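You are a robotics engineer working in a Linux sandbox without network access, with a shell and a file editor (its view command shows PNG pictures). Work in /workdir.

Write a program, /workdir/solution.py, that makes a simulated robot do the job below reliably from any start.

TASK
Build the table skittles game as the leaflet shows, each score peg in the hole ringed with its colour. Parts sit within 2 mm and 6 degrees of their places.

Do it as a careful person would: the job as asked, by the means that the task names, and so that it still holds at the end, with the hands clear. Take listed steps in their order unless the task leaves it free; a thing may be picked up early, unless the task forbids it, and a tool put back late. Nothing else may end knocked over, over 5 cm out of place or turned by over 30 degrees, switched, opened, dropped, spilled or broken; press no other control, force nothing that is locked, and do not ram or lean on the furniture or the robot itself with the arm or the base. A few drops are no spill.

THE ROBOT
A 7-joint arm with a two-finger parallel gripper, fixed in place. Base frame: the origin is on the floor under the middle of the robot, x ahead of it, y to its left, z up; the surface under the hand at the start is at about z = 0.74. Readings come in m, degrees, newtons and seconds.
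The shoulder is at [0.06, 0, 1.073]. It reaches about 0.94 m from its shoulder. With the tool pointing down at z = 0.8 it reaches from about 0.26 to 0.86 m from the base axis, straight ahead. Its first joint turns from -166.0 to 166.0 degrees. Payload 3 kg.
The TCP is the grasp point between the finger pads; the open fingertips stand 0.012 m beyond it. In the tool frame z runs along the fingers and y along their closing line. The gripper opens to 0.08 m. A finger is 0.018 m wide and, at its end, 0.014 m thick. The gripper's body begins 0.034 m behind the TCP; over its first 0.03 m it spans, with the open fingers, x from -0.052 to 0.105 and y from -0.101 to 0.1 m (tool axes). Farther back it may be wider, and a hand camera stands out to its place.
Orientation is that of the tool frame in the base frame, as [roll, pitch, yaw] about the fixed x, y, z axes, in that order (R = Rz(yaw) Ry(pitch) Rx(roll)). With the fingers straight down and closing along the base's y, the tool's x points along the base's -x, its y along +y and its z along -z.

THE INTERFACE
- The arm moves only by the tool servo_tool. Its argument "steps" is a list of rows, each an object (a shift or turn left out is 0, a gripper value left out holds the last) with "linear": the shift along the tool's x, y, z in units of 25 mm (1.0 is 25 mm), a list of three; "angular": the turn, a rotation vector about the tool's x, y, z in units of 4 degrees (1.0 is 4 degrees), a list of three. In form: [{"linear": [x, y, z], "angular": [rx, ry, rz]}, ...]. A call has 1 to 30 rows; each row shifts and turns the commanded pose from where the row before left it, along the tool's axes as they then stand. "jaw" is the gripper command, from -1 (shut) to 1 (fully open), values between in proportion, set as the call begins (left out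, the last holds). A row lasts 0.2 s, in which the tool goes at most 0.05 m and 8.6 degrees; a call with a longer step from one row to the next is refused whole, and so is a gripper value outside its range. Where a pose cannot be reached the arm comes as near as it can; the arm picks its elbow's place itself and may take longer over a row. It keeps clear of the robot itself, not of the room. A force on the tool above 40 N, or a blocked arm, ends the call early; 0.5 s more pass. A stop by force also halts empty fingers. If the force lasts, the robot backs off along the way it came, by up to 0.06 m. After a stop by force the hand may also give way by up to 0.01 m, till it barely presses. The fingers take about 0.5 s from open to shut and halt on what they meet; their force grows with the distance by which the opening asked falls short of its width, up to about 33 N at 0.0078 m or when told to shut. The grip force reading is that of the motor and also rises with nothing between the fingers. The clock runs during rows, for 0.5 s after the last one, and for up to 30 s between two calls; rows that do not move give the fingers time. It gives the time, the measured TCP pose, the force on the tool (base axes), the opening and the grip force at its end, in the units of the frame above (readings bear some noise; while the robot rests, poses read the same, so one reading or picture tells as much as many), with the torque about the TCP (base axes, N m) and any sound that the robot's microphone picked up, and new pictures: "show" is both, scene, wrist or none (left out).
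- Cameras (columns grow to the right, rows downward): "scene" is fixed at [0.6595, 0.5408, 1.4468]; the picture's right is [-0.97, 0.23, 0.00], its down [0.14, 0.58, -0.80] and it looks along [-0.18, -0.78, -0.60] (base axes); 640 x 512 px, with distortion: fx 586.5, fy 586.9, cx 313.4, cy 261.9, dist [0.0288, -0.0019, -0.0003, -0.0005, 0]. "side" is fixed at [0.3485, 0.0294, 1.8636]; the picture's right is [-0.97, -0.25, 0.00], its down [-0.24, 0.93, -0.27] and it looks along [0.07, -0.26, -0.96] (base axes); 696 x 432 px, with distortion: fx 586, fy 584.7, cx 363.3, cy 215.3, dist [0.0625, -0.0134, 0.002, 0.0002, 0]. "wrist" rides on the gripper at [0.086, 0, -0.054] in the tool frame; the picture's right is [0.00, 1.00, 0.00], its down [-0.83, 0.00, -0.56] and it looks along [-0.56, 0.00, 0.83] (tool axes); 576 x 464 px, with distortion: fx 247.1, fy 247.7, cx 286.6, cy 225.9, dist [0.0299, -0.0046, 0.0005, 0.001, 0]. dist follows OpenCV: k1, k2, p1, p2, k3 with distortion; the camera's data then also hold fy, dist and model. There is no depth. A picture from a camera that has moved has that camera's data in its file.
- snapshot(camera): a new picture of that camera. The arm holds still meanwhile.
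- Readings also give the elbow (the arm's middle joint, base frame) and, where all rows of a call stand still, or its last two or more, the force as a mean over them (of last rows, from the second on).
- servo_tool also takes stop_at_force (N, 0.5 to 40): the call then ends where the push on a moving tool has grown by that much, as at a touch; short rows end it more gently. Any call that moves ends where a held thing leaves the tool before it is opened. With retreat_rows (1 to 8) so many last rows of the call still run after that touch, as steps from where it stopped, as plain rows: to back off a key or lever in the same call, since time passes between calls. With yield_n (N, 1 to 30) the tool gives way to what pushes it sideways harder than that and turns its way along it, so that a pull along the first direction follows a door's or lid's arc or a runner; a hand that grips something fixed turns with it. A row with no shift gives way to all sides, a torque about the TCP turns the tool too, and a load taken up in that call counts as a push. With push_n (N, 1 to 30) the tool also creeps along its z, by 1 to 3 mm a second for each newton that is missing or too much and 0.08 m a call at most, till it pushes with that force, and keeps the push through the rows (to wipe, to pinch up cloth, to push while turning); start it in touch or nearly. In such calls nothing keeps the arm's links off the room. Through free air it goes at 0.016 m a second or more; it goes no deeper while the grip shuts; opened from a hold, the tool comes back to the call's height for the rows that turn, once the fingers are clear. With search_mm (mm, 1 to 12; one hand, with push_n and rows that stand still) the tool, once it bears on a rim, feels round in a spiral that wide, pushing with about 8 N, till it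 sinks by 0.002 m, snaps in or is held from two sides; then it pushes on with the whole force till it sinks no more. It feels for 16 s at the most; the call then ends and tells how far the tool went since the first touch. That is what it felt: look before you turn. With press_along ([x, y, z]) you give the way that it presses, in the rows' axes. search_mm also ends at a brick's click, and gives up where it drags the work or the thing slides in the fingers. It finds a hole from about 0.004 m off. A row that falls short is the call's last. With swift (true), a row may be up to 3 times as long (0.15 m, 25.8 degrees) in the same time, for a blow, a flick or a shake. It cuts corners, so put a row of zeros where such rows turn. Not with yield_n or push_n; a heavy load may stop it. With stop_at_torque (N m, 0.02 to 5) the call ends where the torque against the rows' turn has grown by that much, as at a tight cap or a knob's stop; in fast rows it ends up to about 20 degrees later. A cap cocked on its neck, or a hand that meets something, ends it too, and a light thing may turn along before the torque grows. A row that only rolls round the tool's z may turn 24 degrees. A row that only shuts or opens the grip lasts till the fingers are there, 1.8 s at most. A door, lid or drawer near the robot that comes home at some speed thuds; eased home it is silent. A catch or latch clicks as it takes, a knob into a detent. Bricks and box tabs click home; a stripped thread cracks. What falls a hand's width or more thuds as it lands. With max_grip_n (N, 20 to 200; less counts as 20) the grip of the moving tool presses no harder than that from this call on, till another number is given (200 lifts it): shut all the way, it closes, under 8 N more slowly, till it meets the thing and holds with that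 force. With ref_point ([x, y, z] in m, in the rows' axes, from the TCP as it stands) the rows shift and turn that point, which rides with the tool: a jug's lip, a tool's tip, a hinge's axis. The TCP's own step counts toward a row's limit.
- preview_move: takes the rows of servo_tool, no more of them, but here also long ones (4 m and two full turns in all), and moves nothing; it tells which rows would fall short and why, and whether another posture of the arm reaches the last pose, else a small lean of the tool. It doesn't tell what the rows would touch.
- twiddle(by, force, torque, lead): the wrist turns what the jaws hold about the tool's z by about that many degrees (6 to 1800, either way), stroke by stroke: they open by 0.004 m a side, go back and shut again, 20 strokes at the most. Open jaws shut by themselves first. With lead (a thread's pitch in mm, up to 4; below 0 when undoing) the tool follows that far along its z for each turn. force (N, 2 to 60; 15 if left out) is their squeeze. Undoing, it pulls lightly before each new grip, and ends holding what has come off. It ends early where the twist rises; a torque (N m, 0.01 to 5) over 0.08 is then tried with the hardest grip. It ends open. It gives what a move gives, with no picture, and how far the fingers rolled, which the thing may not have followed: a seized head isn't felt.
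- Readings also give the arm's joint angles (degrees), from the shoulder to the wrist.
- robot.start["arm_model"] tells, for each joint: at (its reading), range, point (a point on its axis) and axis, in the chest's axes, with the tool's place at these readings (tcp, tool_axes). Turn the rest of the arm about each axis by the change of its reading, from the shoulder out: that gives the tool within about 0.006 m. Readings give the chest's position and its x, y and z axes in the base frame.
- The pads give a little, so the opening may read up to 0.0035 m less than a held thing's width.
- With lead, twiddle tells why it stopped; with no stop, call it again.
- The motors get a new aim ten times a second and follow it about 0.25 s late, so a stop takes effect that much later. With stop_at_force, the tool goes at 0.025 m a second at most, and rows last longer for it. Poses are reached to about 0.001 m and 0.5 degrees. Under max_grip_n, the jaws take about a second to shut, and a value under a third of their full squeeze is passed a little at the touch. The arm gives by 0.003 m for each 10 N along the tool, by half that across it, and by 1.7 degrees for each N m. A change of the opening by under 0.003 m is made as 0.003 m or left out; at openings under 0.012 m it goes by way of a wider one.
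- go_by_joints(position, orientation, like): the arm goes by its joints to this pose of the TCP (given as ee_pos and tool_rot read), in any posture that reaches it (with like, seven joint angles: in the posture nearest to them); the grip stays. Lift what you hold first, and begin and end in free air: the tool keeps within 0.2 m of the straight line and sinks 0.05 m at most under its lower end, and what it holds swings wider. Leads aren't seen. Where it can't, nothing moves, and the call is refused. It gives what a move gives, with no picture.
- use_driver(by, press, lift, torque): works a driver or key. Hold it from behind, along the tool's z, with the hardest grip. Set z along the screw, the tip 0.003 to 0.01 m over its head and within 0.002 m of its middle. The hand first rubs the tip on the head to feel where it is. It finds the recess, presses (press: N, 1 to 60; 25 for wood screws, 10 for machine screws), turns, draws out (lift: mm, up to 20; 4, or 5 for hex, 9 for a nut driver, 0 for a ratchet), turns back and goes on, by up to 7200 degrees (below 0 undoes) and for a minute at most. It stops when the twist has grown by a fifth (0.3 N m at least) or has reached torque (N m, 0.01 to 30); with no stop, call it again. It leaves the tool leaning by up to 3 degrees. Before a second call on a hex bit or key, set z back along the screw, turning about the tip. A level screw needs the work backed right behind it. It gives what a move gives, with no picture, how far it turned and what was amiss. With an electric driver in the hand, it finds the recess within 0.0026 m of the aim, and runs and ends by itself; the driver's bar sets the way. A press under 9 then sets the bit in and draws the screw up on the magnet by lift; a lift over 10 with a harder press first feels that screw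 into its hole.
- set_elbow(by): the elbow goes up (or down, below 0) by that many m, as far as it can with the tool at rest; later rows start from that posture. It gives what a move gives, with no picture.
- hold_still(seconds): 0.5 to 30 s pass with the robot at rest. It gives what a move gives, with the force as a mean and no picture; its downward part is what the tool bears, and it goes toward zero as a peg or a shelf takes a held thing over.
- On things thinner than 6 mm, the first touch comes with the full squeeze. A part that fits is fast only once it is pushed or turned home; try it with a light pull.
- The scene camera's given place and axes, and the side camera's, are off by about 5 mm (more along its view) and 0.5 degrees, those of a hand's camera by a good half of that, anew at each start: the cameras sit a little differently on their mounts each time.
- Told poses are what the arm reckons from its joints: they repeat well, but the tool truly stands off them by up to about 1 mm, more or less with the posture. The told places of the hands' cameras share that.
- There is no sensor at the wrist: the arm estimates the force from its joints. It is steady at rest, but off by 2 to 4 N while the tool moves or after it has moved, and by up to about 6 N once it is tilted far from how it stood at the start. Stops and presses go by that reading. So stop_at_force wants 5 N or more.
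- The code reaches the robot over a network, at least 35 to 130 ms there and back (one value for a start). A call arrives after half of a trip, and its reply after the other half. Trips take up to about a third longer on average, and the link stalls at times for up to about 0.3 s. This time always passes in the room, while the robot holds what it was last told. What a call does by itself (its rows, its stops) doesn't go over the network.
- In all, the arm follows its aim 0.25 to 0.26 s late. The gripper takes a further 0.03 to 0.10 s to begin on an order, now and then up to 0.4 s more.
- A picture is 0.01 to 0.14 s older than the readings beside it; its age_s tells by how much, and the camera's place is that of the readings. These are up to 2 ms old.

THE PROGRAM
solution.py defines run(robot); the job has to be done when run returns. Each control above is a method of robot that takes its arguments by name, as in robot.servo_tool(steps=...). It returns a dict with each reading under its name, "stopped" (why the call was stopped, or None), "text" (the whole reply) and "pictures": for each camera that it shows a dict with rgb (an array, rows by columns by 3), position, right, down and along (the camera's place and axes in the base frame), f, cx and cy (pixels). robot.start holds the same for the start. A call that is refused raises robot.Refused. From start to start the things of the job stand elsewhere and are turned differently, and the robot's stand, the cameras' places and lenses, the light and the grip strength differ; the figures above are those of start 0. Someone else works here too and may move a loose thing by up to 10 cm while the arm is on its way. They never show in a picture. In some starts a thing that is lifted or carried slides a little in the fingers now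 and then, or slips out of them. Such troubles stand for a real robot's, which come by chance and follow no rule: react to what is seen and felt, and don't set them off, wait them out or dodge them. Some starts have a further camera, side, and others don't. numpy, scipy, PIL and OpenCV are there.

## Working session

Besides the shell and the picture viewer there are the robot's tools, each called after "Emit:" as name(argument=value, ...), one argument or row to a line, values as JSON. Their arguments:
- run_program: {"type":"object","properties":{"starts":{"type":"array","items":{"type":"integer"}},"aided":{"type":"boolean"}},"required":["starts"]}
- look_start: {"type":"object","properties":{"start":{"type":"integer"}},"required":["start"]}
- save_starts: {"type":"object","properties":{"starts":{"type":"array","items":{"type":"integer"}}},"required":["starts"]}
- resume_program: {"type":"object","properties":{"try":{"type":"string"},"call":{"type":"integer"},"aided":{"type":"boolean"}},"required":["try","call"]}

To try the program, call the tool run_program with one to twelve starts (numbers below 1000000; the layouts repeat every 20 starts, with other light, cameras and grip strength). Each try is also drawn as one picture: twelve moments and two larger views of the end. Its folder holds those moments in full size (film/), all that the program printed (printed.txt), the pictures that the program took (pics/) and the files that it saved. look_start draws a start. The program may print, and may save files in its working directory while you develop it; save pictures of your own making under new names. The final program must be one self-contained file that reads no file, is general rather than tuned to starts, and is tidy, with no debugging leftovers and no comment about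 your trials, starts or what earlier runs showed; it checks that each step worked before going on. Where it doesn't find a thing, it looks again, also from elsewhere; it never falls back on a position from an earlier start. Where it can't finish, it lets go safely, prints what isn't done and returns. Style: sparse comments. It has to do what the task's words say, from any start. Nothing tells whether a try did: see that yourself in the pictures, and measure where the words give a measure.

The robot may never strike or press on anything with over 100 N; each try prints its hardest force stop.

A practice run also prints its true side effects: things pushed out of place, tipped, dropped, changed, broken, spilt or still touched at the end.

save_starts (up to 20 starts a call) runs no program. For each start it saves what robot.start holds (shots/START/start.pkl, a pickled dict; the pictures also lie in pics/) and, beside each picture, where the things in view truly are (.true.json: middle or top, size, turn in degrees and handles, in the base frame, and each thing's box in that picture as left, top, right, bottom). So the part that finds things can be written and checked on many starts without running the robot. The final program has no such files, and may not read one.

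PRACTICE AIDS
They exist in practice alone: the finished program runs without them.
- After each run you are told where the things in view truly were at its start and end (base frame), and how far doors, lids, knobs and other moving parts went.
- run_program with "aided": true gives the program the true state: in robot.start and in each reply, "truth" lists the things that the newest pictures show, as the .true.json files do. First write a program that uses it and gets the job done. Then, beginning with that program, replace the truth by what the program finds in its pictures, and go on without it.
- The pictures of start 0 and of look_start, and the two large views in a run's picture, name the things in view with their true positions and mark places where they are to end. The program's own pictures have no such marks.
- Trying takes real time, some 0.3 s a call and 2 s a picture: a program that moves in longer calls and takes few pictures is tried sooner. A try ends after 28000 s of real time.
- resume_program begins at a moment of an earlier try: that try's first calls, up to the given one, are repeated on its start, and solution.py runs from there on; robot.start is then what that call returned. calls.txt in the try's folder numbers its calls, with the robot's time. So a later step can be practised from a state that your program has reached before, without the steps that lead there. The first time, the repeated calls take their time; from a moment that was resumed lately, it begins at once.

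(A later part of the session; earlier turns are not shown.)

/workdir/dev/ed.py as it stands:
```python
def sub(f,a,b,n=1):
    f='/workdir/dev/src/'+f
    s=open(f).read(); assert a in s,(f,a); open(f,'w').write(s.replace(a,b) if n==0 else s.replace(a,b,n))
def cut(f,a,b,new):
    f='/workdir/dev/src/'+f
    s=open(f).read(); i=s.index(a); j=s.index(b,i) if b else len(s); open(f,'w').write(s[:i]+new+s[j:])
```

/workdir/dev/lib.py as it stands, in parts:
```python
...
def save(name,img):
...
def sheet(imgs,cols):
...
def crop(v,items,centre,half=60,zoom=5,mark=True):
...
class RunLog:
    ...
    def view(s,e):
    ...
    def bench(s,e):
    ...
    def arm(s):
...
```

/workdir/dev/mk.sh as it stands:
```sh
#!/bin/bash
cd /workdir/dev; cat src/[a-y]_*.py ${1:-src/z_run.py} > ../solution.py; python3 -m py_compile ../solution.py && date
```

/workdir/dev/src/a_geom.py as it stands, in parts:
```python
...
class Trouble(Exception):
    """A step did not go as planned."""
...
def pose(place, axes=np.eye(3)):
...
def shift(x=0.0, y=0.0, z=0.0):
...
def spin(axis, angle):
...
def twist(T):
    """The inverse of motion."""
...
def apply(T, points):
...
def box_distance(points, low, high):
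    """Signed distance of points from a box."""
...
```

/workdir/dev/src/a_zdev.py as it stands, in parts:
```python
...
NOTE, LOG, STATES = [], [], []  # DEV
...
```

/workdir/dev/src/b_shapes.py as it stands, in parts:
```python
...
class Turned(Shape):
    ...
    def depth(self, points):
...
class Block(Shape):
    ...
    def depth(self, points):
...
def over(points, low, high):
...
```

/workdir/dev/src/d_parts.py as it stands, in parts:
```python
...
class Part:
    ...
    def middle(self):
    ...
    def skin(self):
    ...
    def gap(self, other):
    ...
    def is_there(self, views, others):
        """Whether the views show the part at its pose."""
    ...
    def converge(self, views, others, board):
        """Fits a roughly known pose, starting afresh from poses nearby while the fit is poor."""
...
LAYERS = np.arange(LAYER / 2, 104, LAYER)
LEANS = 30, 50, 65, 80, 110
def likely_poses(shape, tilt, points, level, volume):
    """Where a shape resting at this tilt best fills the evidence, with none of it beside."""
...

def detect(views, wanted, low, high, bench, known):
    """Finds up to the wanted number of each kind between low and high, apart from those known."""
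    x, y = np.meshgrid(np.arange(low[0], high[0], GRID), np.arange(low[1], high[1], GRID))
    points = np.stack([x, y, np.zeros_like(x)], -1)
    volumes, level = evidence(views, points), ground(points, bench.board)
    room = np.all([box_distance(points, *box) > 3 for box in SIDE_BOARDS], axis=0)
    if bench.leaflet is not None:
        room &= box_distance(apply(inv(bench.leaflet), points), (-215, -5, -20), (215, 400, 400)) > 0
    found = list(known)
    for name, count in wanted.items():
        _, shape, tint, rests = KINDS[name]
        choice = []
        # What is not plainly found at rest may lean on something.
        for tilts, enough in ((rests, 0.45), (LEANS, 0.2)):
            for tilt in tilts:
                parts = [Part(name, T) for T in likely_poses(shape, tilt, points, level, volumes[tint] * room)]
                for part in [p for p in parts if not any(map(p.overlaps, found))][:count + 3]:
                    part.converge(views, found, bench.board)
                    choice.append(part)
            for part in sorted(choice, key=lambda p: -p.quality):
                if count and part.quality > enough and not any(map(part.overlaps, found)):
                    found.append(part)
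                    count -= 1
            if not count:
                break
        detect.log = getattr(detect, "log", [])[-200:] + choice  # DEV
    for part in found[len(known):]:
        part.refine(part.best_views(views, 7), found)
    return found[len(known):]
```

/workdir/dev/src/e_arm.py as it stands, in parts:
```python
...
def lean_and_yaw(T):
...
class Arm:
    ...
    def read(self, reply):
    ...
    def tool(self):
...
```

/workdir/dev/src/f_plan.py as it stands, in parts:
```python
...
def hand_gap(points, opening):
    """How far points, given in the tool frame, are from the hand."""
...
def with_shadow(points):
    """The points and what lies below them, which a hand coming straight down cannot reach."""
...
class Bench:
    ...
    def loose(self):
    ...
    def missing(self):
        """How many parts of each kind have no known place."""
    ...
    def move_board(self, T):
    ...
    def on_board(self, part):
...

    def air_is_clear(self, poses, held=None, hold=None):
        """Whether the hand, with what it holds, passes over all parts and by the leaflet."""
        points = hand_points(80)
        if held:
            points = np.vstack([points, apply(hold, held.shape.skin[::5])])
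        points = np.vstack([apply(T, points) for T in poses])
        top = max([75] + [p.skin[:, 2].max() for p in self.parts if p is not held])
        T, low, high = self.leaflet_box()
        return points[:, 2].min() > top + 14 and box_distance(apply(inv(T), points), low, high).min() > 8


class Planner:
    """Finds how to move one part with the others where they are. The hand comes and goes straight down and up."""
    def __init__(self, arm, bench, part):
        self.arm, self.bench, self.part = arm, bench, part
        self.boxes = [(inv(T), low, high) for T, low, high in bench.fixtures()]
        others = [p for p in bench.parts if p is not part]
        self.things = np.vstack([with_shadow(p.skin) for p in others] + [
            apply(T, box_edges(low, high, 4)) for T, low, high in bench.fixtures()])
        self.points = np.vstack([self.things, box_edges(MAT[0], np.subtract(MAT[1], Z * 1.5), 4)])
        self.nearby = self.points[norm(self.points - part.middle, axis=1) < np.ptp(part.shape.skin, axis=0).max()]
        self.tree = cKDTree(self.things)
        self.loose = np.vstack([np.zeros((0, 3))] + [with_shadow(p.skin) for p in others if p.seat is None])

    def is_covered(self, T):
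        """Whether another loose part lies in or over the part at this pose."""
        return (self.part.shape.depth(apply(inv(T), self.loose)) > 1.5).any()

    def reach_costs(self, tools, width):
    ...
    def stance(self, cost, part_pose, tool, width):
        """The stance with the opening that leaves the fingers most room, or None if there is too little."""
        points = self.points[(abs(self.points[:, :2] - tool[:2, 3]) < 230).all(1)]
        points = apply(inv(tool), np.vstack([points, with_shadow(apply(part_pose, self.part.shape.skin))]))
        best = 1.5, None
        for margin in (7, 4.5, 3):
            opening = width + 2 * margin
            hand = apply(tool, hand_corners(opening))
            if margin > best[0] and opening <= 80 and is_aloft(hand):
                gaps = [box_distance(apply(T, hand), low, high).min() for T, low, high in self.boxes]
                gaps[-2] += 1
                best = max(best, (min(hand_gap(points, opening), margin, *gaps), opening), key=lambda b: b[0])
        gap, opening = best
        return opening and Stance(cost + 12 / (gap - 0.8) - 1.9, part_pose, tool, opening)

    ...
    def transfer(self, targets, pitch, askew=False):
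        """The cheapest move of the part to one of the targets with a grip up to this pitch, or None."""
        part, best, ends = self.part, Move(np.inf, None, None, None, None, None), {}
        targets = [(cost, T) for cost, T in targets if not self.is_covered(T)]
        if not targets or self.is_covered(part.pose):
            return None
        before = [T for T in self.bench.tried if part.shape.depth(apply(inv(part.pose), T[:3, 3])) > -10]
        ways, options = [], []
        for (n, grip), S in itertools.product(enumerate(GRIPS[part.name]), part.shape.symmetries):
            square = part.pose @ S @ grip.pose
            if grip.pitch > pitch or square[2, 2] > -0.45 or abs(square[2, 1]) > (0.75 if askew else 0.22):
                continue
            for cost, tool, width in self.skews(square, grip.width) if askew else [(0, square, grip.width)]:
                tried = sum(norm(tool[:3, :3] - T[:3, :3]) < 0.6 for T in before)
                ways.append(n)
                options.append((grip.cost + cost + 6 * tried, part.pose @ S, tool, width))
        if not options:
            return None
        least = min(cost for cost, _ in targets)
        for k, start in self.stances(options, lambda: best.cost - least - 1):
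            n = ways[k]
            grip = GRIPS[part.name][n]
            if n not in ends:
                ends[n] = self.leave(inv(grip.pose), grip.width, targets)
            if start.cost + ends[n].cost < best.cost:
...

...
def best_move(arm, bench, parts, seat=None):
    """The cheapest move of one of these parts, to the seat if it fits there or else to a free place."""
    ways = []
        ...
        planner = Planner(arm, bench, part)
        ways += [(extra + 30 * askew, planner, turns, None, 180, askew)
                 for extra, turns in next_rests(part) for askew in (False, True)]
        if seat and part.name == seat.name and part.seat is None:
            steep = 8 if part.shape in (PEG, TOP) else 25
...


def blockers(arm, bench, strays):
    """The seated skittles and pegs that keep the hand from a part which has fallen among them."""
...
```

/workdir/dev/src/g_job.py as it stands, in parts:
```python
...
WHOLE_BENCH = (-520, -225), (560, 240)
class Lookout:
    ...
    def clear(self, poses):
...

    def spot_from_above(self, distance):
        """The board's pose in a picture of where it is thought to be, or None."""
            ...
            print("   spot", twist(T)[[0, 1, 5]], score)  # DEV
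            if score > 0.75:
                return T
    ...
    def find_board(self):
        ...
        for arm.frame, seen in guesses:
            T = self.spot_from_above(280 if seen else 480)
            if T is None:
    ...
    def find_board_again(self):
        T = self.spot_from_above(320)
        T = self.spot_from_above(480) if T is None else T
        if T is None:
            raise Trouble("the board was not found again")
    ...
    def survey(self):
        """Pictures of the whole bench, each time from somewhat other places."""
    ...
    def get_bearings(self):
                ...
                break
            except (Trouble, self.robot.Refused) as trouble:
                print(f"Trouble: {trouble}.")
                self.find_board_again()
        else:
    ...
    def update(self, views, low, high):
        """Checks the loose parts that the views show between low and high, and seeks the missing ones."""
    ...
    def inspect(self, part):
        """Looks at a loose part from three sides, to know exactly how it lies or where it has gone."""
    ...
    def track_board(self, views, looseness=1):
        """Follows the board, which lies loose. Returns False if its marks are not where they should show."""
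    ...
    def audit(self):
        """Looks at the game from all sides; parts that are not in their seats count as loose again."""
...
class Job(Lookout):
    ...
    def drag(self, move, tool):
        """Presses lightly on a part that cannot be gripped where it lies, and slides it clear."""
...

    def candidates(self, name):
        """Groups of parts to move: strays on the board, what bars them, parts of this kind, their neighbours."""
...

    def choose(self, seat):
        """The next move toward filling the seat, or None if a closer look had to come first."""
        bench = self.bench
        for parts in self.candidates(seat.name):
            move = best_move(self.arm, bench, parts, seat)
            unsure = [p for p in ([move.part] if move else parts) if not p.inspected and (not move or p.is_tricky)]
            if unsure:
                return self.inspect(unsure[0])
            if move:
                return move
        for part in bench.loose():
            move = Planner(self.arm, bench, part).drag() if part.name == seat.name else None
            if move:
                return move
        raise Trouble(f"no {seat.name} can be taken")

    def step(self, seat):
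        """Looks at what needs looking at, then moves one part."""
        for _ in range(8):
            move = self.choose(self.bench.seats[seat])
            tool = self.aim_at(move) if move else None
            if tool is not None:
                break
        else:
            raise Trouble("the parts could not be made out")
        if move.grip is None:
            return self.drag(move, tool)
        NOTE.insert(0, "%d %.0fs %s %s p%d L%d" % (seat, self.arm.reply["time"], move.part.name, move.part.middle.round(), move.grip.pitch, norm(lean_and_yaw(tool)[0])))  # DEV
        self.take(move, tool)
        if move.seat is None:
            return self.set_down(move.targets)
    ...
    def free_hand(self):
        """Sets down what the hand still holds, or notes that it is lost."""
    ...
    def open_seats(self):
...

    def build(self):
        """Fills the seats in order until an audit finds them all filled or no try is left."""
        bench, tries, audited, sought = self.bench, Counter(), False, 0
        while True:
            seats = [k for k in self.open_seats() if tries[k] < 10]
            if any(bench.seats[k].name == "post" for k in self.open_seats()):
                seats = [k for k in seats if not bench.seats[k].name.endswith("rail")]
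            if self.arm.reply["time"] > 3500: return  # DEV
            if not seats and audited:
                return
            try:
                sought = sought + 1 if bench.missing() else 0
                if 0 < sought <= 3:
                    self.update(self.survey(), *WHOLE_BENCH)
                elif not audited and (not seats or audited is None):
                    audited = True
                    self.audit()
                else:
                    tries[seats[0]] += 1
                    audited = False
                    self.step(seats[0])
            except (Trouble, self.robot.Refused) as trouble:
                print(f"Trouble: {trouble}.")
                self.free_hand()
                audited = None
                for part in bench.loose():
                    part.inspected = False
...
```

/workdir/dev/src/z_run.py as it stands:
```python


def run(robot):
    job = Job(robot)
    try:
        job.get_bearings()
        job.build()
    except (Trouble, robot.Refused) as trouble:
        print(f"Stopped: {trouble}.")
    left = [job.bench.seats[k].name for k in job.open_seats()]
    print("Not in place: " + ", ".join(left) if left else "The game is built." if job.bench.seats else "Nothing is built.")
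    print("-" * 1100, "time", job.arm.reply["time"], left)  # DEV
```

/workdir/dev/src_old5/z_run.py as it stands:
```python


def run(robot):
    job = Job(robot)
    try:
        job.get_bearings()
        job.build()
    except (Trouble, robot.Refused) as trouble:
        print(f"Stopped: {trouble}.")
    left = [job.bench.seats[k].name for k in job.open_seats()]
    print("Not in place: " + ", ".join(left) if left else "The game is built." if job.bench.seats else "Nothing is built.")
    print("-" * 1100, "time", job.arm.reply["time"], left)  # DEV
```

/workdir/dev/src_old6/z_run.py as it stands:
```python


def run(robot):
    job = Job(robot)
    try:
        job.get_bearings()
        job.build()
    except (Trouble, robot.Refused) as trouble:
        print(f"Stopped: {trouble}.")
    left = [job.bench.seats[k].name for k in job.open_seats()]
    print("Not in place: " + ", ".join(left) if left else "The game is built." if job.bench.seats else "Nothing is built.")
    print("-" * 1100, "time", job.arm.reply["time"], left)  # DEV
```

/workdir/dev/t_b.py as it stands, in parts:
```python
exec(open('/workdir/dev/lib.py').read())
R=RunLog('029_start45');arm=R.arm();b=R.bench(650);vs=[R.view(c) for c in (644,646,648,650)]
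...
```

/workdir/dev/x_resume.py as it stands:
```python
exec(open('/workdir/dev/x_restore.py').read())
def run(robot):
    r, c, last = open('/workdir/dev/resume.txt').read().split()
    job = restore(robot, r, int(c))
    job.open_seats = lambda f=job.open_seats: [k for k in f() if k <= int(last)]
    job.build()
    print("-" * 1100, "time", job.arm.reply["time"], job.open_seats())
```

View /workdir/v/a.png

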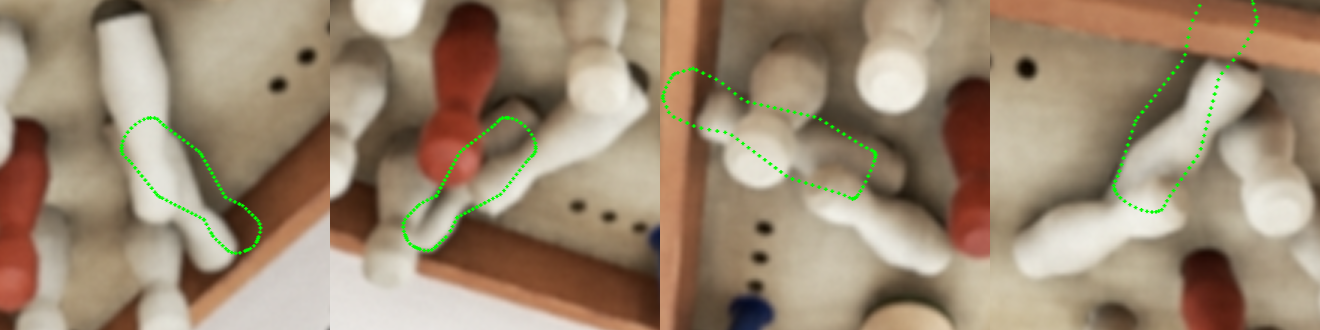

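```bash
cd /workdir; cat > /tmp/e1.py <<'E'
exec(open('/workdir/dev/ed.py').read())
sub('f_plan.py','''        self.loose = np.vstack([np.zeros((0, 3))] + [with_shadow(p.skin) for p in others if p.seat is None])

    def is_covered(self, T):
        """Whether another loose part lies in or over the part at this pose."""
        return (self.part.shape.depth(apply(inv(T), self.loose)) > 1.5).any()
''','''        self.loose = [(p.middle[2], with_shadow(p.skin)) for p in others if p.seat is None]

    def is_covered(self, T, level=0):
        """Whether another loose part, its middle above level, lies in or over the part at this pose."""
        return any(z > level and self.part.shape.depth(apply(inv(T), points)).max() > 1.5 for z, points in self.loose)
''')
sub('f_plan.py','self.is_covered(part.pose):','self.is_covered(part.pose, part.middle[2]):')
E
python3 /tmp/e1.py; time python3 dev/t_a.py | tail -4; grep -n "" runs/029_start45/calls.txt | sed -n '640,655p'
```

```text
(array([-12.53,  20.07,  45.17]), 45, np.float64(14.255911024418292)) 33.73145842552185
[('king', array([25.,  0., 61.])), ('skittle', array([25., 54., 55.])), ('skittle', array([52., 27., 55.])), ('skittle', array([79.,  0., 55.]))] 40.52295184135437
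[-12.53  20.07  45.17] True
[-0.23 38.09 35.65] True
640:640 1322.0 s servo_tool
641:641 1323.6 s servo_tool
642:642 1324.7 s servo_tool
643:643 1328.3 s servo_tool
644:644 1329.5 s servo_tool
645:645 1332.5 s servo_tool
646:646 1333.7 s servo_tool
647:647 1336.6 s servo_tool
648:648 1337.9 s servo_tool
649:649 1341.1 s servo_tool
650:650 1342.4 s servo_tool
real	1m2.088s
user	1m0.598s
sys	0m0.236s
```

```bash
cd /workdir; echo "029_start45 641 19" > dev/resume.txt; dev/mk.sh x_resume.py
```

```text
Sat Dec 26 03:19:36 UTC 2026
```

Emit:
resume_program(
  try="029_start45",
  call=641,
)

```text
start 45: the program ran to its end; ended at 3528 s after 887 calls; force stops 0; side effects: none; picture: runs/030_start45/film.png
truly, at the start (base frame, m): skittle table middle [0.343, 0.484, 0.758], turned -45.0 degrees; corner post middle [0.051, 0.814, 0.764], turned 91.0 degrees; corner post middle [0.183, 0.67, 0.773], turned -10.0 degrees; corner post middle [0.169, 0.756, 0.773], turned -139.0 degrees; corner post middle [0.222, 0.759, 0.773], turned -89.0 degrees; long rail middle [0.046, 0.569, 0.766], turned -45.0 degrees; short rail middle [0.105, 0.629, 0.766], turned -45.0 degrees; long rail middle [0.076, 0.599, 0.766], turned -45.0 degrees; short rail middle [0.135, 0.658, 0.766], turned -45.0 degrees; small skittle middle [0.397, 0.211, 0.78], turned -5.0 degrees; small skittle middle [0.315, 0.255, 0.78], turned 115.0 degrees; small skittle middle [0.548, 0.138, 0.78], turned 140.0 degrees; small skittle middle [0.677, 0.239, 0.771], turned 14.0 degrees; king skittle middle [0.426, 0.317, 0.786], turned 90.0 degrees; small skittle middle [0.434, 0.235, 0.78], turned 62.0 degrees; small skittle middle [0.568, 0.286, 0.78], turned -126.0 degrees
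truly, at the end (base frame, m): skittle table middle [0.334, 0.473, 0.758], turned -45.0 degrees; corner post middle [0.352, 0.343, 0.781], turned 45.0 degrees; corner post middle [0.203, 0.49, 0.781], turned -45.0 degrees; corner post middle [0.465, 0.457, 0.781], turned 135.0 degrees; corner post middle [0.315, 0.604, 0.781], turned -135.0 degrees; long rail middle [0.39, 0.53, 0.781], turned -44.0 degrees; short rail middle [0.409, 0.399, 0.781], turned 45.0 degrees; long rail middle [0.277, 0.416, 0.781], turned -45.0 degrees; short rail middle [0.259, 0.547, 0.781], turned 45.0 degrees; small skittle middle [0.381, 0.433, 0.776], turned 154.0 degrees; small skittle middle [0.39, 0.418, 0.795], turned 179.0 degrees; small skittle middle [0.305, 0.405, 0.794], turned 114.0 degrees; small skittle middle [0.314, 0.456, 0.795], turned -61.0 degrees; king skittle middle [0.318, 0.432, 0.776], turned 109.0 degrees; small skittle middle [0.42, 0.461, 0.776], turned 64.0 degrees; small skittle middle [0.364, 0.495, 0.775], turned 89.0 degrees
ot found again.
b(0.2 -1.1 0.2|0.12 363)
   spot [  0.77 -13.66   0.  ] 0.55144393
   spot [  1.24 -12.25  -1.  ] 0.66181046
Trouble: the board was not found again.
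b(0.1 -0.5 0.4|0.11 351)
   spot [  0.77 -13.66   0.  ] 0.5509176
   spot [  1.24 -15.08  -1.  ] 0.6602223
Trouble: the board was not found again.
b(1.4 -0.7 -0.1|0.12 369)
   spot [  0.77 -13.66   0.  ] 0.5591108
   spot [  1.24 -15.08  -1.  ] 0.65070975
Trouble: the board was not found again.
b(0.1 -0.4 0.4|0.12 355)
   spot [  0.77 -13.66   0.  ] 0.55219924
   spot [  1.24 -12.25  -1.  ] 0.66052014
Trouble: the board was not found again.
b(-0.7 -2.3 -0.3|0.14 413)
   spot [  0.77 -13.66   0.  ] 0.5542244
   spot [  1.24 -12.25  -1.  ] 0.6688628
Trouble: the board was not found again.
b(1.1 -0.9 -0.1|0.10 378)
   spot [  0.77 -13.66   0.  ] 0.5523459
   spot [  1.24 -12.25  -1.  ] 0.66780704
Trouble: the board was not found again.
b(0.1 -0.9 0.1|0.13 366)
   spot [  0.77 -13.66   0.  ] 0.55667573
   spot [  1.24 -15.08  -1.  ] 0.6568887
Trouble: the board was not found again.
b(1.1 -1.7 -0.5|0.12 395)
   spot [  0.77 -13.66   0.  ] 0.5619938
   spot [  1.24 -12.25   0.  ] 0.66034746
Trouble: the board was not found again.
b(1.1 -0.7 0.0|0.12 361)
   spot [  0.77 -13.66   0.  ] 0.56410843
   spot [  1.24 -12.25  -1.  ] 0.6676311
Trouble: the board was not found again.
b(-0.4 -0.8 0.5|0.13 366)
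-------------------------------------------------------------------------------------------------------------------------------------------------------------------------------------------------------------------------------------------------------------------------------------------------------------------------------------------------------------------------------------------------------------------------------------------------------------------------------------------------------------------------------------------------------------------------------------------------------------------------------------------------------------------------------------------------------------------------------------------------------------------------------------------------------------------------------------------------------------------------------------------------------------------------------------------------------------------------------------------------------------------------------------------------------------------------------------------------------------------------------------------- time 3528.2 [9, 11]
```

```bash
cd /workdir; head -14 runs/030_start45/printed.txt | cut -c1-420
```

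```text
The skittle is out of its place.
The skittle is out of its place.
   gone skittle [-1.95 27.56 55.  ] 0.24259937034944515
   gone skittle [-28.96   0.57  55.  ] 0.2352919209828636
   found [('skittle', array([-15.,  24.,  39.]), 78, np.float64(0.4)), ('skittle', array([ 2., 34., 51.]), 65, np.float64(0.31))] {}
   audit b(0.2 0.5 0.0|0.99 301) lo(1.8 q0.62 m0.88) lo(0.6 q0.61 m0.82) sh(0.9 q0.62 m0.90) sh(1.1 q0.60 m0.82) po(0.8 q0.53 m0.77) po(0.5 q0.64 m0.78) po(0.6 q0.58 m0.73) po(0.8 q0.52 m0.69) ki(0.6 q0.80 m0.96) sk(1.2 q0.56 m0.77) sk(1.2 q0.22 m0.31) sk(0.6 q0.62 m0.84) sk(1.1 q0.61 m0.83) sk(0.9 q0.21 m0.31) sk(0.9 q0.55 m0.79) sk(0.8 q0.49 m0.80) bl(1.5 q0.37 m0.66) re(0.8 q0.40 m0.76) sk(0.9 q0.55 m0.79) to(0.5 

   lost skittle [ 2.39 33.84 50.79] 0.21114889777315396
   shifted skittle [-15.25  24.32  39.13] [-11.59  21.96  39.55] 5.4462151412009305 0.3171456813455763
   found [('skittle', array([ 55., -60.,  36.]), 94, np.float64(0.27))] {}
Trouble: the skittle slid in the fingers and has to be taken anew.
9 1433s skittle [-12.  22.  40.] p78 L9 aim(2.6 q0.53) t[-0.   0.7 -0.2] w15.8 SLID(-0.7 -5.2 21.5 q0.04/0.11) MAT SLID(3.8 -6.1 -2.7 q0.25/0.53) h(0.0 -0.0 -0.0 q0.59/0.71) down-6.8 F2
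   gone skittle [ 55.5  -59.7   36.29] 0.2525977220049403
   found [('skittle', array([ 6., 47., 40.]), 75, np.float64(0.69))] {}
```

View /workdir/runs/030_start45/film.png

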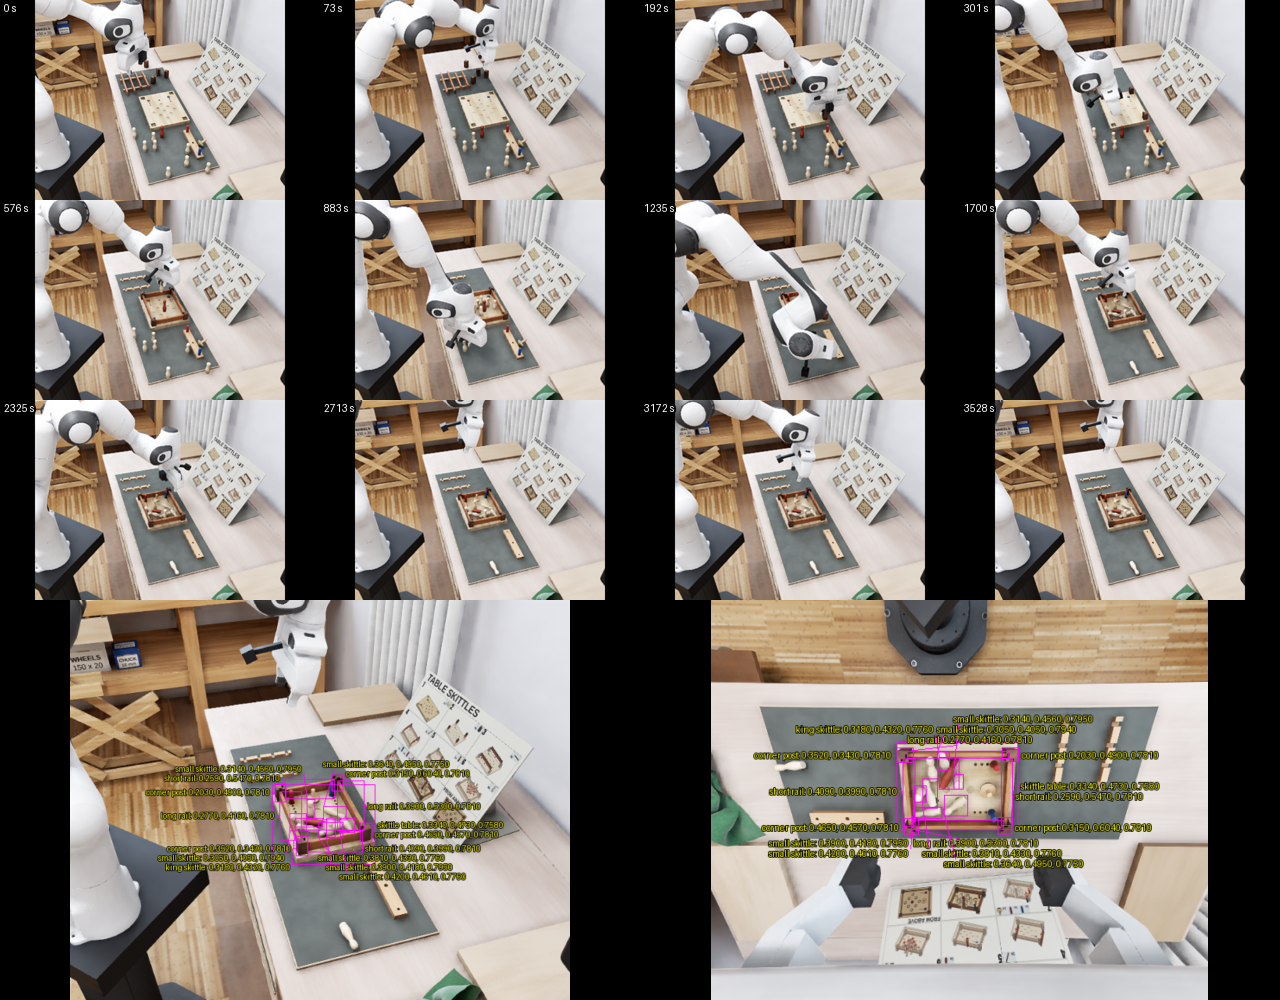

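```bash
cd /workdir; sed -n 15,34p runs/030_start45/printed.txt | cut -c1-330; python3 - <<'E'
exec(open('/workdir/dev/lib.py').read())
R=RunLog('030_start45')
print(' | '.join('%d %s %s%s'%(e['call'],e['who'][1][:6],(inv(e['frame'])@e['reached'])[:3,3].round().astype(int).tolist(),'H' if e['held'] is not None else '') for e in R.log[:60]).replace(', ',','))
E
sed -n '690,730p' runs/030_start45/calls.txt | cut -c1-150 | tr '\n' ';' | sed 's/ s servo_tool//g'
```

```text
   audit b(-0.2 -0.1 -0.1|0.88 414) lo(1.3 q0.63 m0.87) lo(0.9 q0.62 m0.82) sh(1.3 q0.63 m0.90) sh(0.9 q0.62 m0.83) po(1.0 q0.56 m0.80) po(0.8 q0.62 m0.75) po(1.2 q0.59 m0.75) po(1.2 q0.58 m0.75) ki(0.7 q0.79 m0.98) sk(1.0 q0.51 m0.70) sk(0.9 q0.62 m0.84) sk(0.6 q0.64 m0.87) sk(0.8 q0.53 m0.76) sk(0.5 q0.48 m0.78) bl(1.1 q0.40 m

   inspect skittle [ 6. 47. 40.] t75.4 q0.69 moved 0.4 sure 0.00
Trouble: the fingers did not close squarely on the skittle.
9 1592s skittle [ 6. 47. 40.] p65 L16 aim(0.7 q0.83) t[-0.1 -0.6 -0.1] w11.2
   spot [  0.77 -13.66   0.  ] 0.5493198
   spot [  1.24 -12.25  -1.  ] 0.6600103
Trouble: the board was not found again.
b(1.1 -0.8 0.2|0.10 402)
   spot [  0.77 -13.66   0.  ] 0.55947024
   spot [  1.24 -12.25  -1.  ] 0.6589611
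Trouble: the board was not found again.
b(1.2 -0.8 0.1|0.13 400)
   spot [  0.77 -13.66   0.  ] 0.54729396
   spot [  1.24 -12.25  -1.  ] 0.6700858
Trouble: the board was not found again.
b(-0.3 -0.6 0.6|0.12 360)
   spot [  0.77 -13.66   0.  ] 0.5634052
   spot [  1.24 -12.25  -1.  ] 0.66425616
Trouble: the board was not found again.
3 audit [-31,-23,168] | 5 audit [17,-35,167] | 7 audit [37,10,167] | 9 audit [-7,38,168] | 13 inspec [-16,19,147] | 16 inspec [23,26,147] | 18 inspec [-2,56,148] | 21 step [0,40,133] | 29 find_h [385,-65,133]H | 31 measur [333,-100,148]H | 34 find_h [383,-62,139]H | 42 audit [-31,-21,167] | 45 audit [17,-34,168] | 47 audit [37,11,168] | 50 audit [-7,39,167] | 54 inspec [-11,32,136] | 57 inspec [27,39,135] | 59 inspec [2,69,136] | 64 step [8,69,141] | 73 audit [-31,-23,168] | 75 audit [17,-35,168] | 77 audit [37,10,169] | 80 audit [-7,39,167] | 82 spot_f [1,-36,248] | 84 spot_f [0,-91,398] | 86 audit [-32,-22,167] | 88 audit [16,-35,167] | 90 audit [37,11,168] | 92 audit [-7,38,167] | 94 spot_f [0,-35,247] | 96 spot_f [0,-91,398] | 98 audit [-32,-23,167] | 100 audit [16,-35,168] | 102 audit [37,11,167] | 104 audit [-8,38,168] | 106 spot_f [0,-36,248] | 108 spot_f [0,-90,398] | 110 audit [-33,-23,168] | 112 audit [16,-35,168] | 114 audit [37,10,168] | 117 audit [-7,39,167] | 119 spot_f [0,-35,248] | 121 spot_f [1,-91,398] | 123 audit [-32,-22,168] | 125 audit [17,-34,167] | 127 audit [37,11,167] | 129 audit [-8,38,167] | 131 spot_f [0,-35,247] | 133 spot_f [0,-91,398] | 135 audit [-32,-22,167] | 137 audit [16,-35,168] | 139 audit [37,11,168] | 141 audit [-8,39,168] | 143 spot_f [0,-35,248] | 145 spot_f [0,-91,398] | 147 audit [-33,-23,167] | 149 audit [16,-35,167] | 151 audit [36,10,168] | 154 audit [-8,38,168] | 156 spot_f [1,-36,247]
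690 1496.2 s go_by_joints;691 1497.4;692 1534.0;693 1534.8;694 1536.8 s go_by_joints;695 1538.0;696 1542.0;697 1543.5 s go_by_joints;698 1544.7;699 1548.6;700 1549.9;701 1580.7;702 1587.4;703 1589.2;704 1590.8 s go_by_joints;705 1592.1;706 1593.5;707 1597.7;708 1599.3;709 1600.9;710 1602.3;711 1604.0;712 1605.1;713 1607.0;714 1608.2;715 1611.1;716 1612.4;717 1615.3;718 1616.6;719 1619.7;720 1621.5 s go_by_joints;721 1622.7;722 1628.7;723 1630.0;724 1633.0;725 1634.2;726 1637.4;727 1638.7;728 1641.6;729 1642.8;730 1645.7;
```

```bash
cd /workdir; cat > dev/t_b.py <<'E'
exec(open('/workdir/dev/lib.py').read())
R=RunLog('030_start45');ims=[]
for c in (54,57,64,73,75,77):
    v=R.view(c);b=R.bench(c);ims.append(crop(v,[(p.shape,p.pose) for p in b.loose()],[20,20,40],110,2))
save('a',sheet(ims,3))
b=R.bench(64);arm=R.arm();p=[p for p in b.loose() if b.on_board(p)][0];m=best_move(arm,b,[p],b.seats[9]);print(m.grip.pose[:3,3],m.grip.width,m.grip.pitch,m.cost,m.start.opening,m.start.cost,twist(m.start.tool),lean_and_yaw(m.start.tool),m.start.tool[:3,1],p.pose[:3,2])
E
python3 dev/t_b.py; ls runs/030_start45/pics | sed -n 18,26p
```

```text
[ 0.    8.   54.21] 15 65 33.72313843697884 64.67251905600324 21.67738780809014 [   7.69   68.57   51.02   15.74 -174.35   25.44] (array([-16.75,   1.62,   0.  ]), np.float64(10.317017623743494)) [-0.18  0.94 -0.28] [0.33 0.91 0.25]
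1016_wrist.png
1018_wrist.json
1018_wrist.png
1020_wrist.json
1020_wrist.png
1022_wrist.json
1022_wrist.png
1025_wrist.json
1025_wrist.png
```

View /workdir/v/a.png

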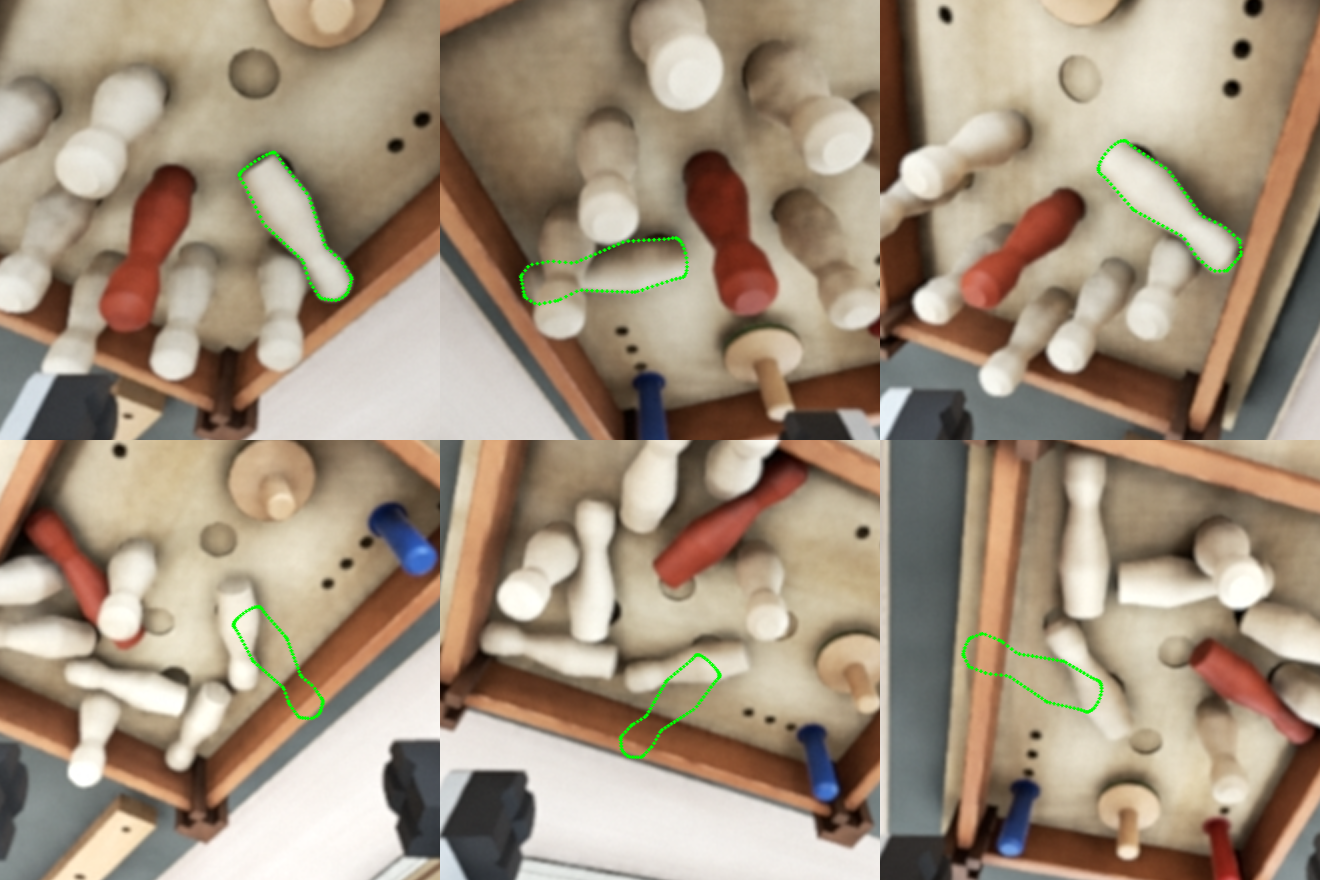

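```bash
cd /workdir; cat > /tmp/e1.py <<'E'
exec(open('/workdir/dev/ed.py').read())
f='f_plan.py'
sub(f,'''        points = self.points[(abs(self.points[:, :2] - tool[:2, 3]) < 230).all(1)]
        points = apply(inv(tool), np.vstack([points, with_shadow(apply(part_pose, self.part.shape.skin))]))
''','''        points = apply(inv(tool), self.points[(abs(self.points[:, :2] - tool[:2, 3]) < 230).all(1)])
        if (box_distance(points, (-9, -width / 2, -34), (9, width / 2, 11)) < 0).any():
            return None
        points = np.vstack([points, apply(inv(tool), with_shadow(apply(part_pose, self.part.shape.skin)))])
''')
sub(f,'''        ways += [(extra + 30 * askew, planner, turns, None, 180, askew)
                 for extra, turns in next_rests(part) for askew in (False, True)]
''','''        ways += [(extra + 30 * askew, planner, turns, None, 180, askew) for extra, turns in next_rests(part)
                 for askew in range(1 if bench.standing_near(part) else 2)]
''')
sub(f,'''    def air_is_clear(''','''    def standing_near(self, part, gap=35):
        """The seated skittles, pegs and top near this part."""
        return [p for p in self.parts if p.seat is not None and p.shape.round and p is not part and p.gap(part) < gap]

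    def air_is_clear(''')
cut(f,'def blockers(',None,'''def blockers(arm, bench, stray):
    """The seated parts that have to go before a part which has fallen among them can be taken."""
    standing, cleared = bench.standing_near(stray, np.inf), copy(bench)
    cleared.parts = [p for p in bench.parts if p not in standing]
    move = best_move(arm, cleared, [stray]) if standing else None
    return [p for p in standing if move and hand_gap(apply(inv(move.start.tool), with_shadow(p.skin)),
                                                     move.start.opening) < 3] or bench.standing_near(stray)
''')
g='g_job.py'
cut(g,'    def candidates(self','    def step(self','''    def choose(self, seat):
        """The next move toward filling the seat, or None if a closer look had to come first.

        Strays on the board go first. Where a part cannot be taken, what bars it is moved, or it is dragged clear.
        """
        arm, bench = self.arm, self.bench
        strays = sorted((p for p in bench.loose() if bench.on_board(p)), key=lambda p: -p.middle[2])
        mine = [p for p in bench.loose() if p.name == seat.name]

        def groups(parts):
            yield parts
            if parts is strays:
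                yield from (blockers(arm, bench, part) for part in parts)
            yield [p for p in bench.loose() if p not in parts and any(p.gap(other) < 45 for other in parts)]

        for wanted in (strays, mine):
            for parts in groups(wanted):
                move = best_move(arm, bench, parts, seat)
                unsure = [p for p in ([move.part] if move else parts) if not p.inspected and (not move or p.is_tricky)]
                if unsure:
                    return self.inspect(unsure[0])
                if move:
                    return move
            for part in wanted:
                move = None if bench.standing_near(part) else Planner(arm, bench, part).drag()
                if move:
                    return move
        raise Trouble(f"no {seat.name} can be taken")

''')
sub(g,'''    def spot_from_above(self, distance):''','''    def spot_from_above(self, distance, enough):''')
sub(g,'if score > 0.75:','if score > enough:')
sub(g,'self.spot_from_above(280 if seen else 480)','self.spot_from_above(280 if seen else 480, 0.75)')
sub(g,'''        T = self.spot_from_above(320)
        T = self.spot_from_above(480) if T is None else T
''','''        T = self.spot_from_above(320, 0.75)
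        T = self.spot_from_above(420, 0.45) if T is None else T
''')
cut(g,'    def build(self):','            except (Trouble, self.robot.Refused) as trouble:\n                print(f"Trouble: {trouble}.")\n                self.free_hand()','''    def build(self):
        """Fills the seats in order until an audit finds them all filled or no try is left."""
        bench, tries, audited, sought, troubles = self.bench, Counter(), False, 0, 0
        while troubles < 30:
            seats = [k for k in self.open_seats() if tries[k] < 12]
            if any(bench.seats[k].name == "post" for k in self.open_seats()):
                seats = [k for k in seats if not bench.seats[k].name.endswith("rail")]
            if self.arm.reply["time"] > 6000: return  # DEV
            if not seats and audited:
                return
            try:
                sought = sought + 1 if bench.missing() else 0
                if 0 < sought <= 3:
                    self.update(self.survey(), *WHOLE_BENCH)
                elif not audited and (not seats or audited is None):
                    audited = True
                    self.audit()
                else:
                    tries[seats[0]] += 1
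                    audited = False
                    self.step(seats[0])
''')
sub(g,'''                audited = None
''','''                audited, troubles = None, troubles + 1
''')
E
python3 /tmp/e1.py; dev/mk.sh; cat > dev/t_a.py <<'E'
exec(open('/workdir/dev/lib.py').read())
R=RunLog('030_start45');arm=R.arm();b=R.bench(80);vs=[R.view(c) for c in (73,75,77,80)]
L=Job.__new__(Job);L.bench=b;L.arm=arm
b.move_board(shift(1.2,-12.3)@spin(Z,-1));print(L.track_board(vs,3),NOTE,twist(b.board));t=time.time()
for p in b.parts:
    if p.seat is not None and not p.is_there(vs,b.parts): print('out',p.name,p.middle);p.seat=None
print(NOTE)
L.update(vs,(-200,-200),(200,200));print(time.time()-t)
print([(p.name,p.middle.round().tolist(),round(p.tilt),round(float(p.quality),2)) for p in b.loose()],b.missing())
save('a',sheet([crop(v,[(p.shape,p.pose) for p in b.loose()],[20,-10,40],125,2) for v in vs],2))
s=[p for p in b.loose() if b.on_board(p)];t=time.time();m=best_move(arm,b,s,b.seats[8]);print(m and (m.part.middle,m.grip.pitch,m.cost),time.time()-t)
E
python3 dev/t_a.py
```

```text
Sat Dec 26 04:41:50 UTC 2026
True ['b(-0.0 -1.9 1.5|0.83 428)'] [  1.16 -14.2    0.     0.     0.     0.46]
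out king [ 26.16 -13.99  60.75]
out skittle [25.72 40.   55.  ]
out skittle [52.94 13.22 55.  ]
out skittle [ 26.59 -67.99  55.  ]
out skittle [ 53.37 -40.78  55.  ]
['b(-0.0 -1.9 1.5|0.83 428)', 'lo(1.3 q0.42 m0.72)', 'lo(1.2 q0.65 m0.86)', 'sh(0.7 q0.64 m0.93)', 'sh(1.1 q0.56 m0.84)', 'po(0.6 q0.50 m0.73)', 'po(0.2 q0.60 m0.74)', 'po(1.0 q0.58 m0.73)', 'po(0.8 q0.52 m0.67)', 'ki(1.4 q0.02 m0.20)', 'sk(1.1 q0.18 m0.31)', 'sk(1.2 q0.22 m0.29)', 'sk(0.6 q0.59 m0.79)', 'sk(0.7 q0.11 m0.22)', 'sk(0.5 q0.51 m0.84)', 'bl(1.6 q0.39 m0.68)', 're(1.1 q0.44 m0.78)', 'sk(1.0 q0.16 m0.25)', 'to(0.2 q0.56 m0.71)']
   gone king [ 26.16 -13.99  60.75] 0.024800009321033496
   gone skittle [25.72 40.   55.  ] 0.180349371173279
   gone skittle [52.94 13.22 55.  ] 0.24036007446279775
   gone skittle [ 26.59 -67.99  55.  ] 0.11396109903309015
   gone skittle [ 53.37 -40.78  55.  ] 0.1920904301173055
   gone skittle [ 5.88 46.87 39.68] 0.0931744647353425
   found [('king', array([ 19., -55.,  36.]), 93, np.float64(0.81)), ('skittle', array([ 7., 22., 36.]), 94, np.float64(0.62)), ('skittle', array([70., 38., 36.]), 94, np.float64(0.66)), ('skittle', array([ 54., -65.,  47.]), 58, np.float64(0.75)), ('skittle', array([ 29., -83.,  54.]), 32, np.float64(0.6)), ('skittle', array([-33., -76.,  33.]), 94, np.float64(0.21))] {}
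24.221851587295532
[('skittle', [362.0, -63.0, 24.0], 76, 0.0), ('king', [19.0, -55.0, 36.0], 93, 0.81), ('skittle', [7.0, 22.0, 36.0], 94, 0.62), ('skittle', [70.0, 38.0, 36.0], 94, 0.66), ('skittle', [54.0, -65.0, 47.0], 58, 0.75), ('skittle', [29.0, -83.0, 54.0], 32, 0.6), ('skittle', [-33.0, -76.0, 33.0], 94, 0.21)] Counter()
(array([ 29.12, -83.  ,  54.47]), 35, np.float64(11.744778392934622)) 13.894697904586792
```

View /workdir/v/a.png

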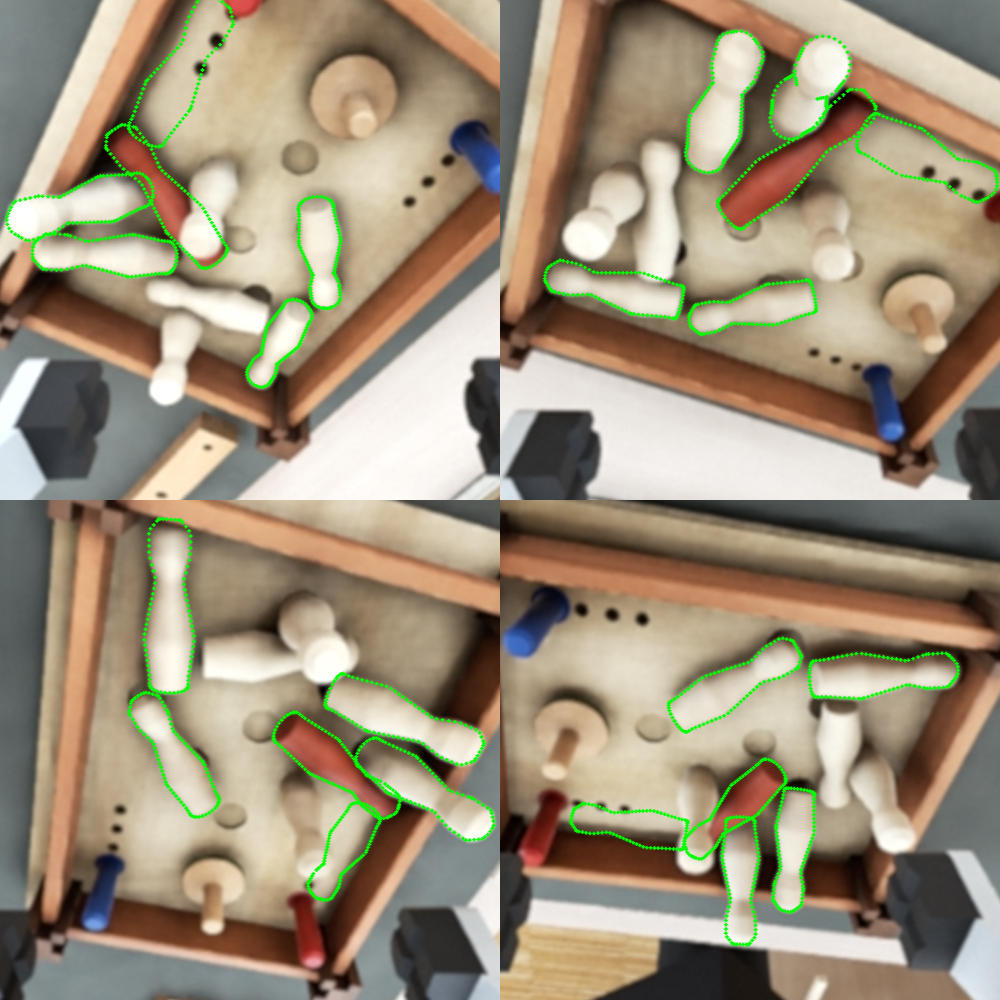

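```bash
cd /workdir; cat > /tmp/e1.py <<'E'
exec(open('/workdir/dev/ed.py').read())
cut('d_parts.py','''        choice = []
        # What is not plainly''','''        detect.log =''','''        choice, volume = [], volumes[tint] * room
        # What is not plainly found at rest may lie close to others or lean on something.
        for tilts, enough in ((rests, 0.45), (rests + LEANS, 0.2)):
            for part in found:
                if part.tint == tint:
                    erase(volume, points, part)
            for tilt in tilts:
                parts = [Part(name, T) for T in likely_poses(shape, tilt, points, level, volume)]
                for part in [p for p in parts if not any(map(p.overlaps, found))][:count + 3]:
                    part.converge(views, found, bench.board)
                    choice.append(part)
            for part in sorted(choice, key=lambda p: -p.quality):
                if count and part.quality > enough and not any(map(part.overlaps, found)):
                    found.append(part)
                    count -= 1
            if not count:
                break
''')
sub('d_parts.py','''def detect(''','''def erase(volume, points, part):
    """Takes out of the evidence what this part accounts for."""
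    near = over(points, part.skin.min(0) - 4, part.skin.max(0) + 4)
    depth = part.shape.depth(apply(inv(part.pose), points[near] + Z * LAYERS[:, None, None]))
    volume[:, near] *= depth < -3


def detect(''')
E
python3 /tmp/e1.py; python3 dev/t_a.py | tail -3; cat dev/t_det.py
```

```text
33.55119800567627
[('skittle', [362.0, -63.0, 24.0], 76, 0.0), ('king', [19.0, -55.0, 36.0], 93, 0.81), ('skittle', [7.0, 22.0, 36.0], 94, 0.63), ('skittle', [54.0, -65.0, 47.0], 58, 0.75), ('skittle', [29.0, -83.0, 54.0], 32, 0.6), ('skittle', [69.0, 41.0, 34.0], 85, 0.44), ('skittle', [-33.0, -76.0, 33.0], 94, 0.21)] Counter()
(array([ 29.12, -83.  ,  54.47]), 35, np.float64(11.744778392934622)) 12.521382331848145
exec(open('/workdir/dev/lib.py').read())
for n in map(int,sys.argv[1:]):
    d=recal(load_survey(n));detect.log=[];t=time.time()
    L=spot_leaflet(d['views'])
    parts=detect(d['views'],{k:v.count for k,v in KINDS.items()},(-520,-225),(560,240),namedtuple('B','board leaflet')(np.eye(4),L),[])
    pickle.dump(dict(parts=[(p.name,p.pose) for p in parts],leaflet=L,frame=d['frame'],mount=d['mount'],start=d['start']),open(f'/workdir/surv/w{n}.pkl','wb'))
    tr=truth(n,d['frame']);es=[];s=''
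    for name in KINDS:
        mine=[p for p in parts if p.name==name];rest=[p.quality for p in detect.log if p.name==name and not any(map(p.overlaps,parts))]
        s+=' %s %.2f/%.2f'%(name[:5],min([p.quality for p in mine]+[9]),max(rest+[0]))
        if name=='top' and mine: s+=' t%d'%mine[0].tilt
    for t_ in tr:
        p=min(parts,key=lambda p:norm(p.middle-t_['c']));es.append(norm((p.middle-t_['c'])[:2]))
        if es[-1]>1.5 or p.name!=t_['kind'] or abs(p.tilt-t_['tilt'])>2: s+='\n     BAD %s %s %s tilt %.1f/%d'%(t_['kind'],t_['c'],p.middle-t_['c'],p.tilt,t_['tilt'])
    print(n,len(parts),'%.0fs'%(time.time()-t),'leaf %.2f'%spot_leaflet.score,None if L is None else (int(L[0,3]),int(L[1,3]),int(heading(L[:3,0]))),'e %.1f'%max(es),'sure',np.array([p.sure for p in parts if p.name=='post']),s,flush=True)
```

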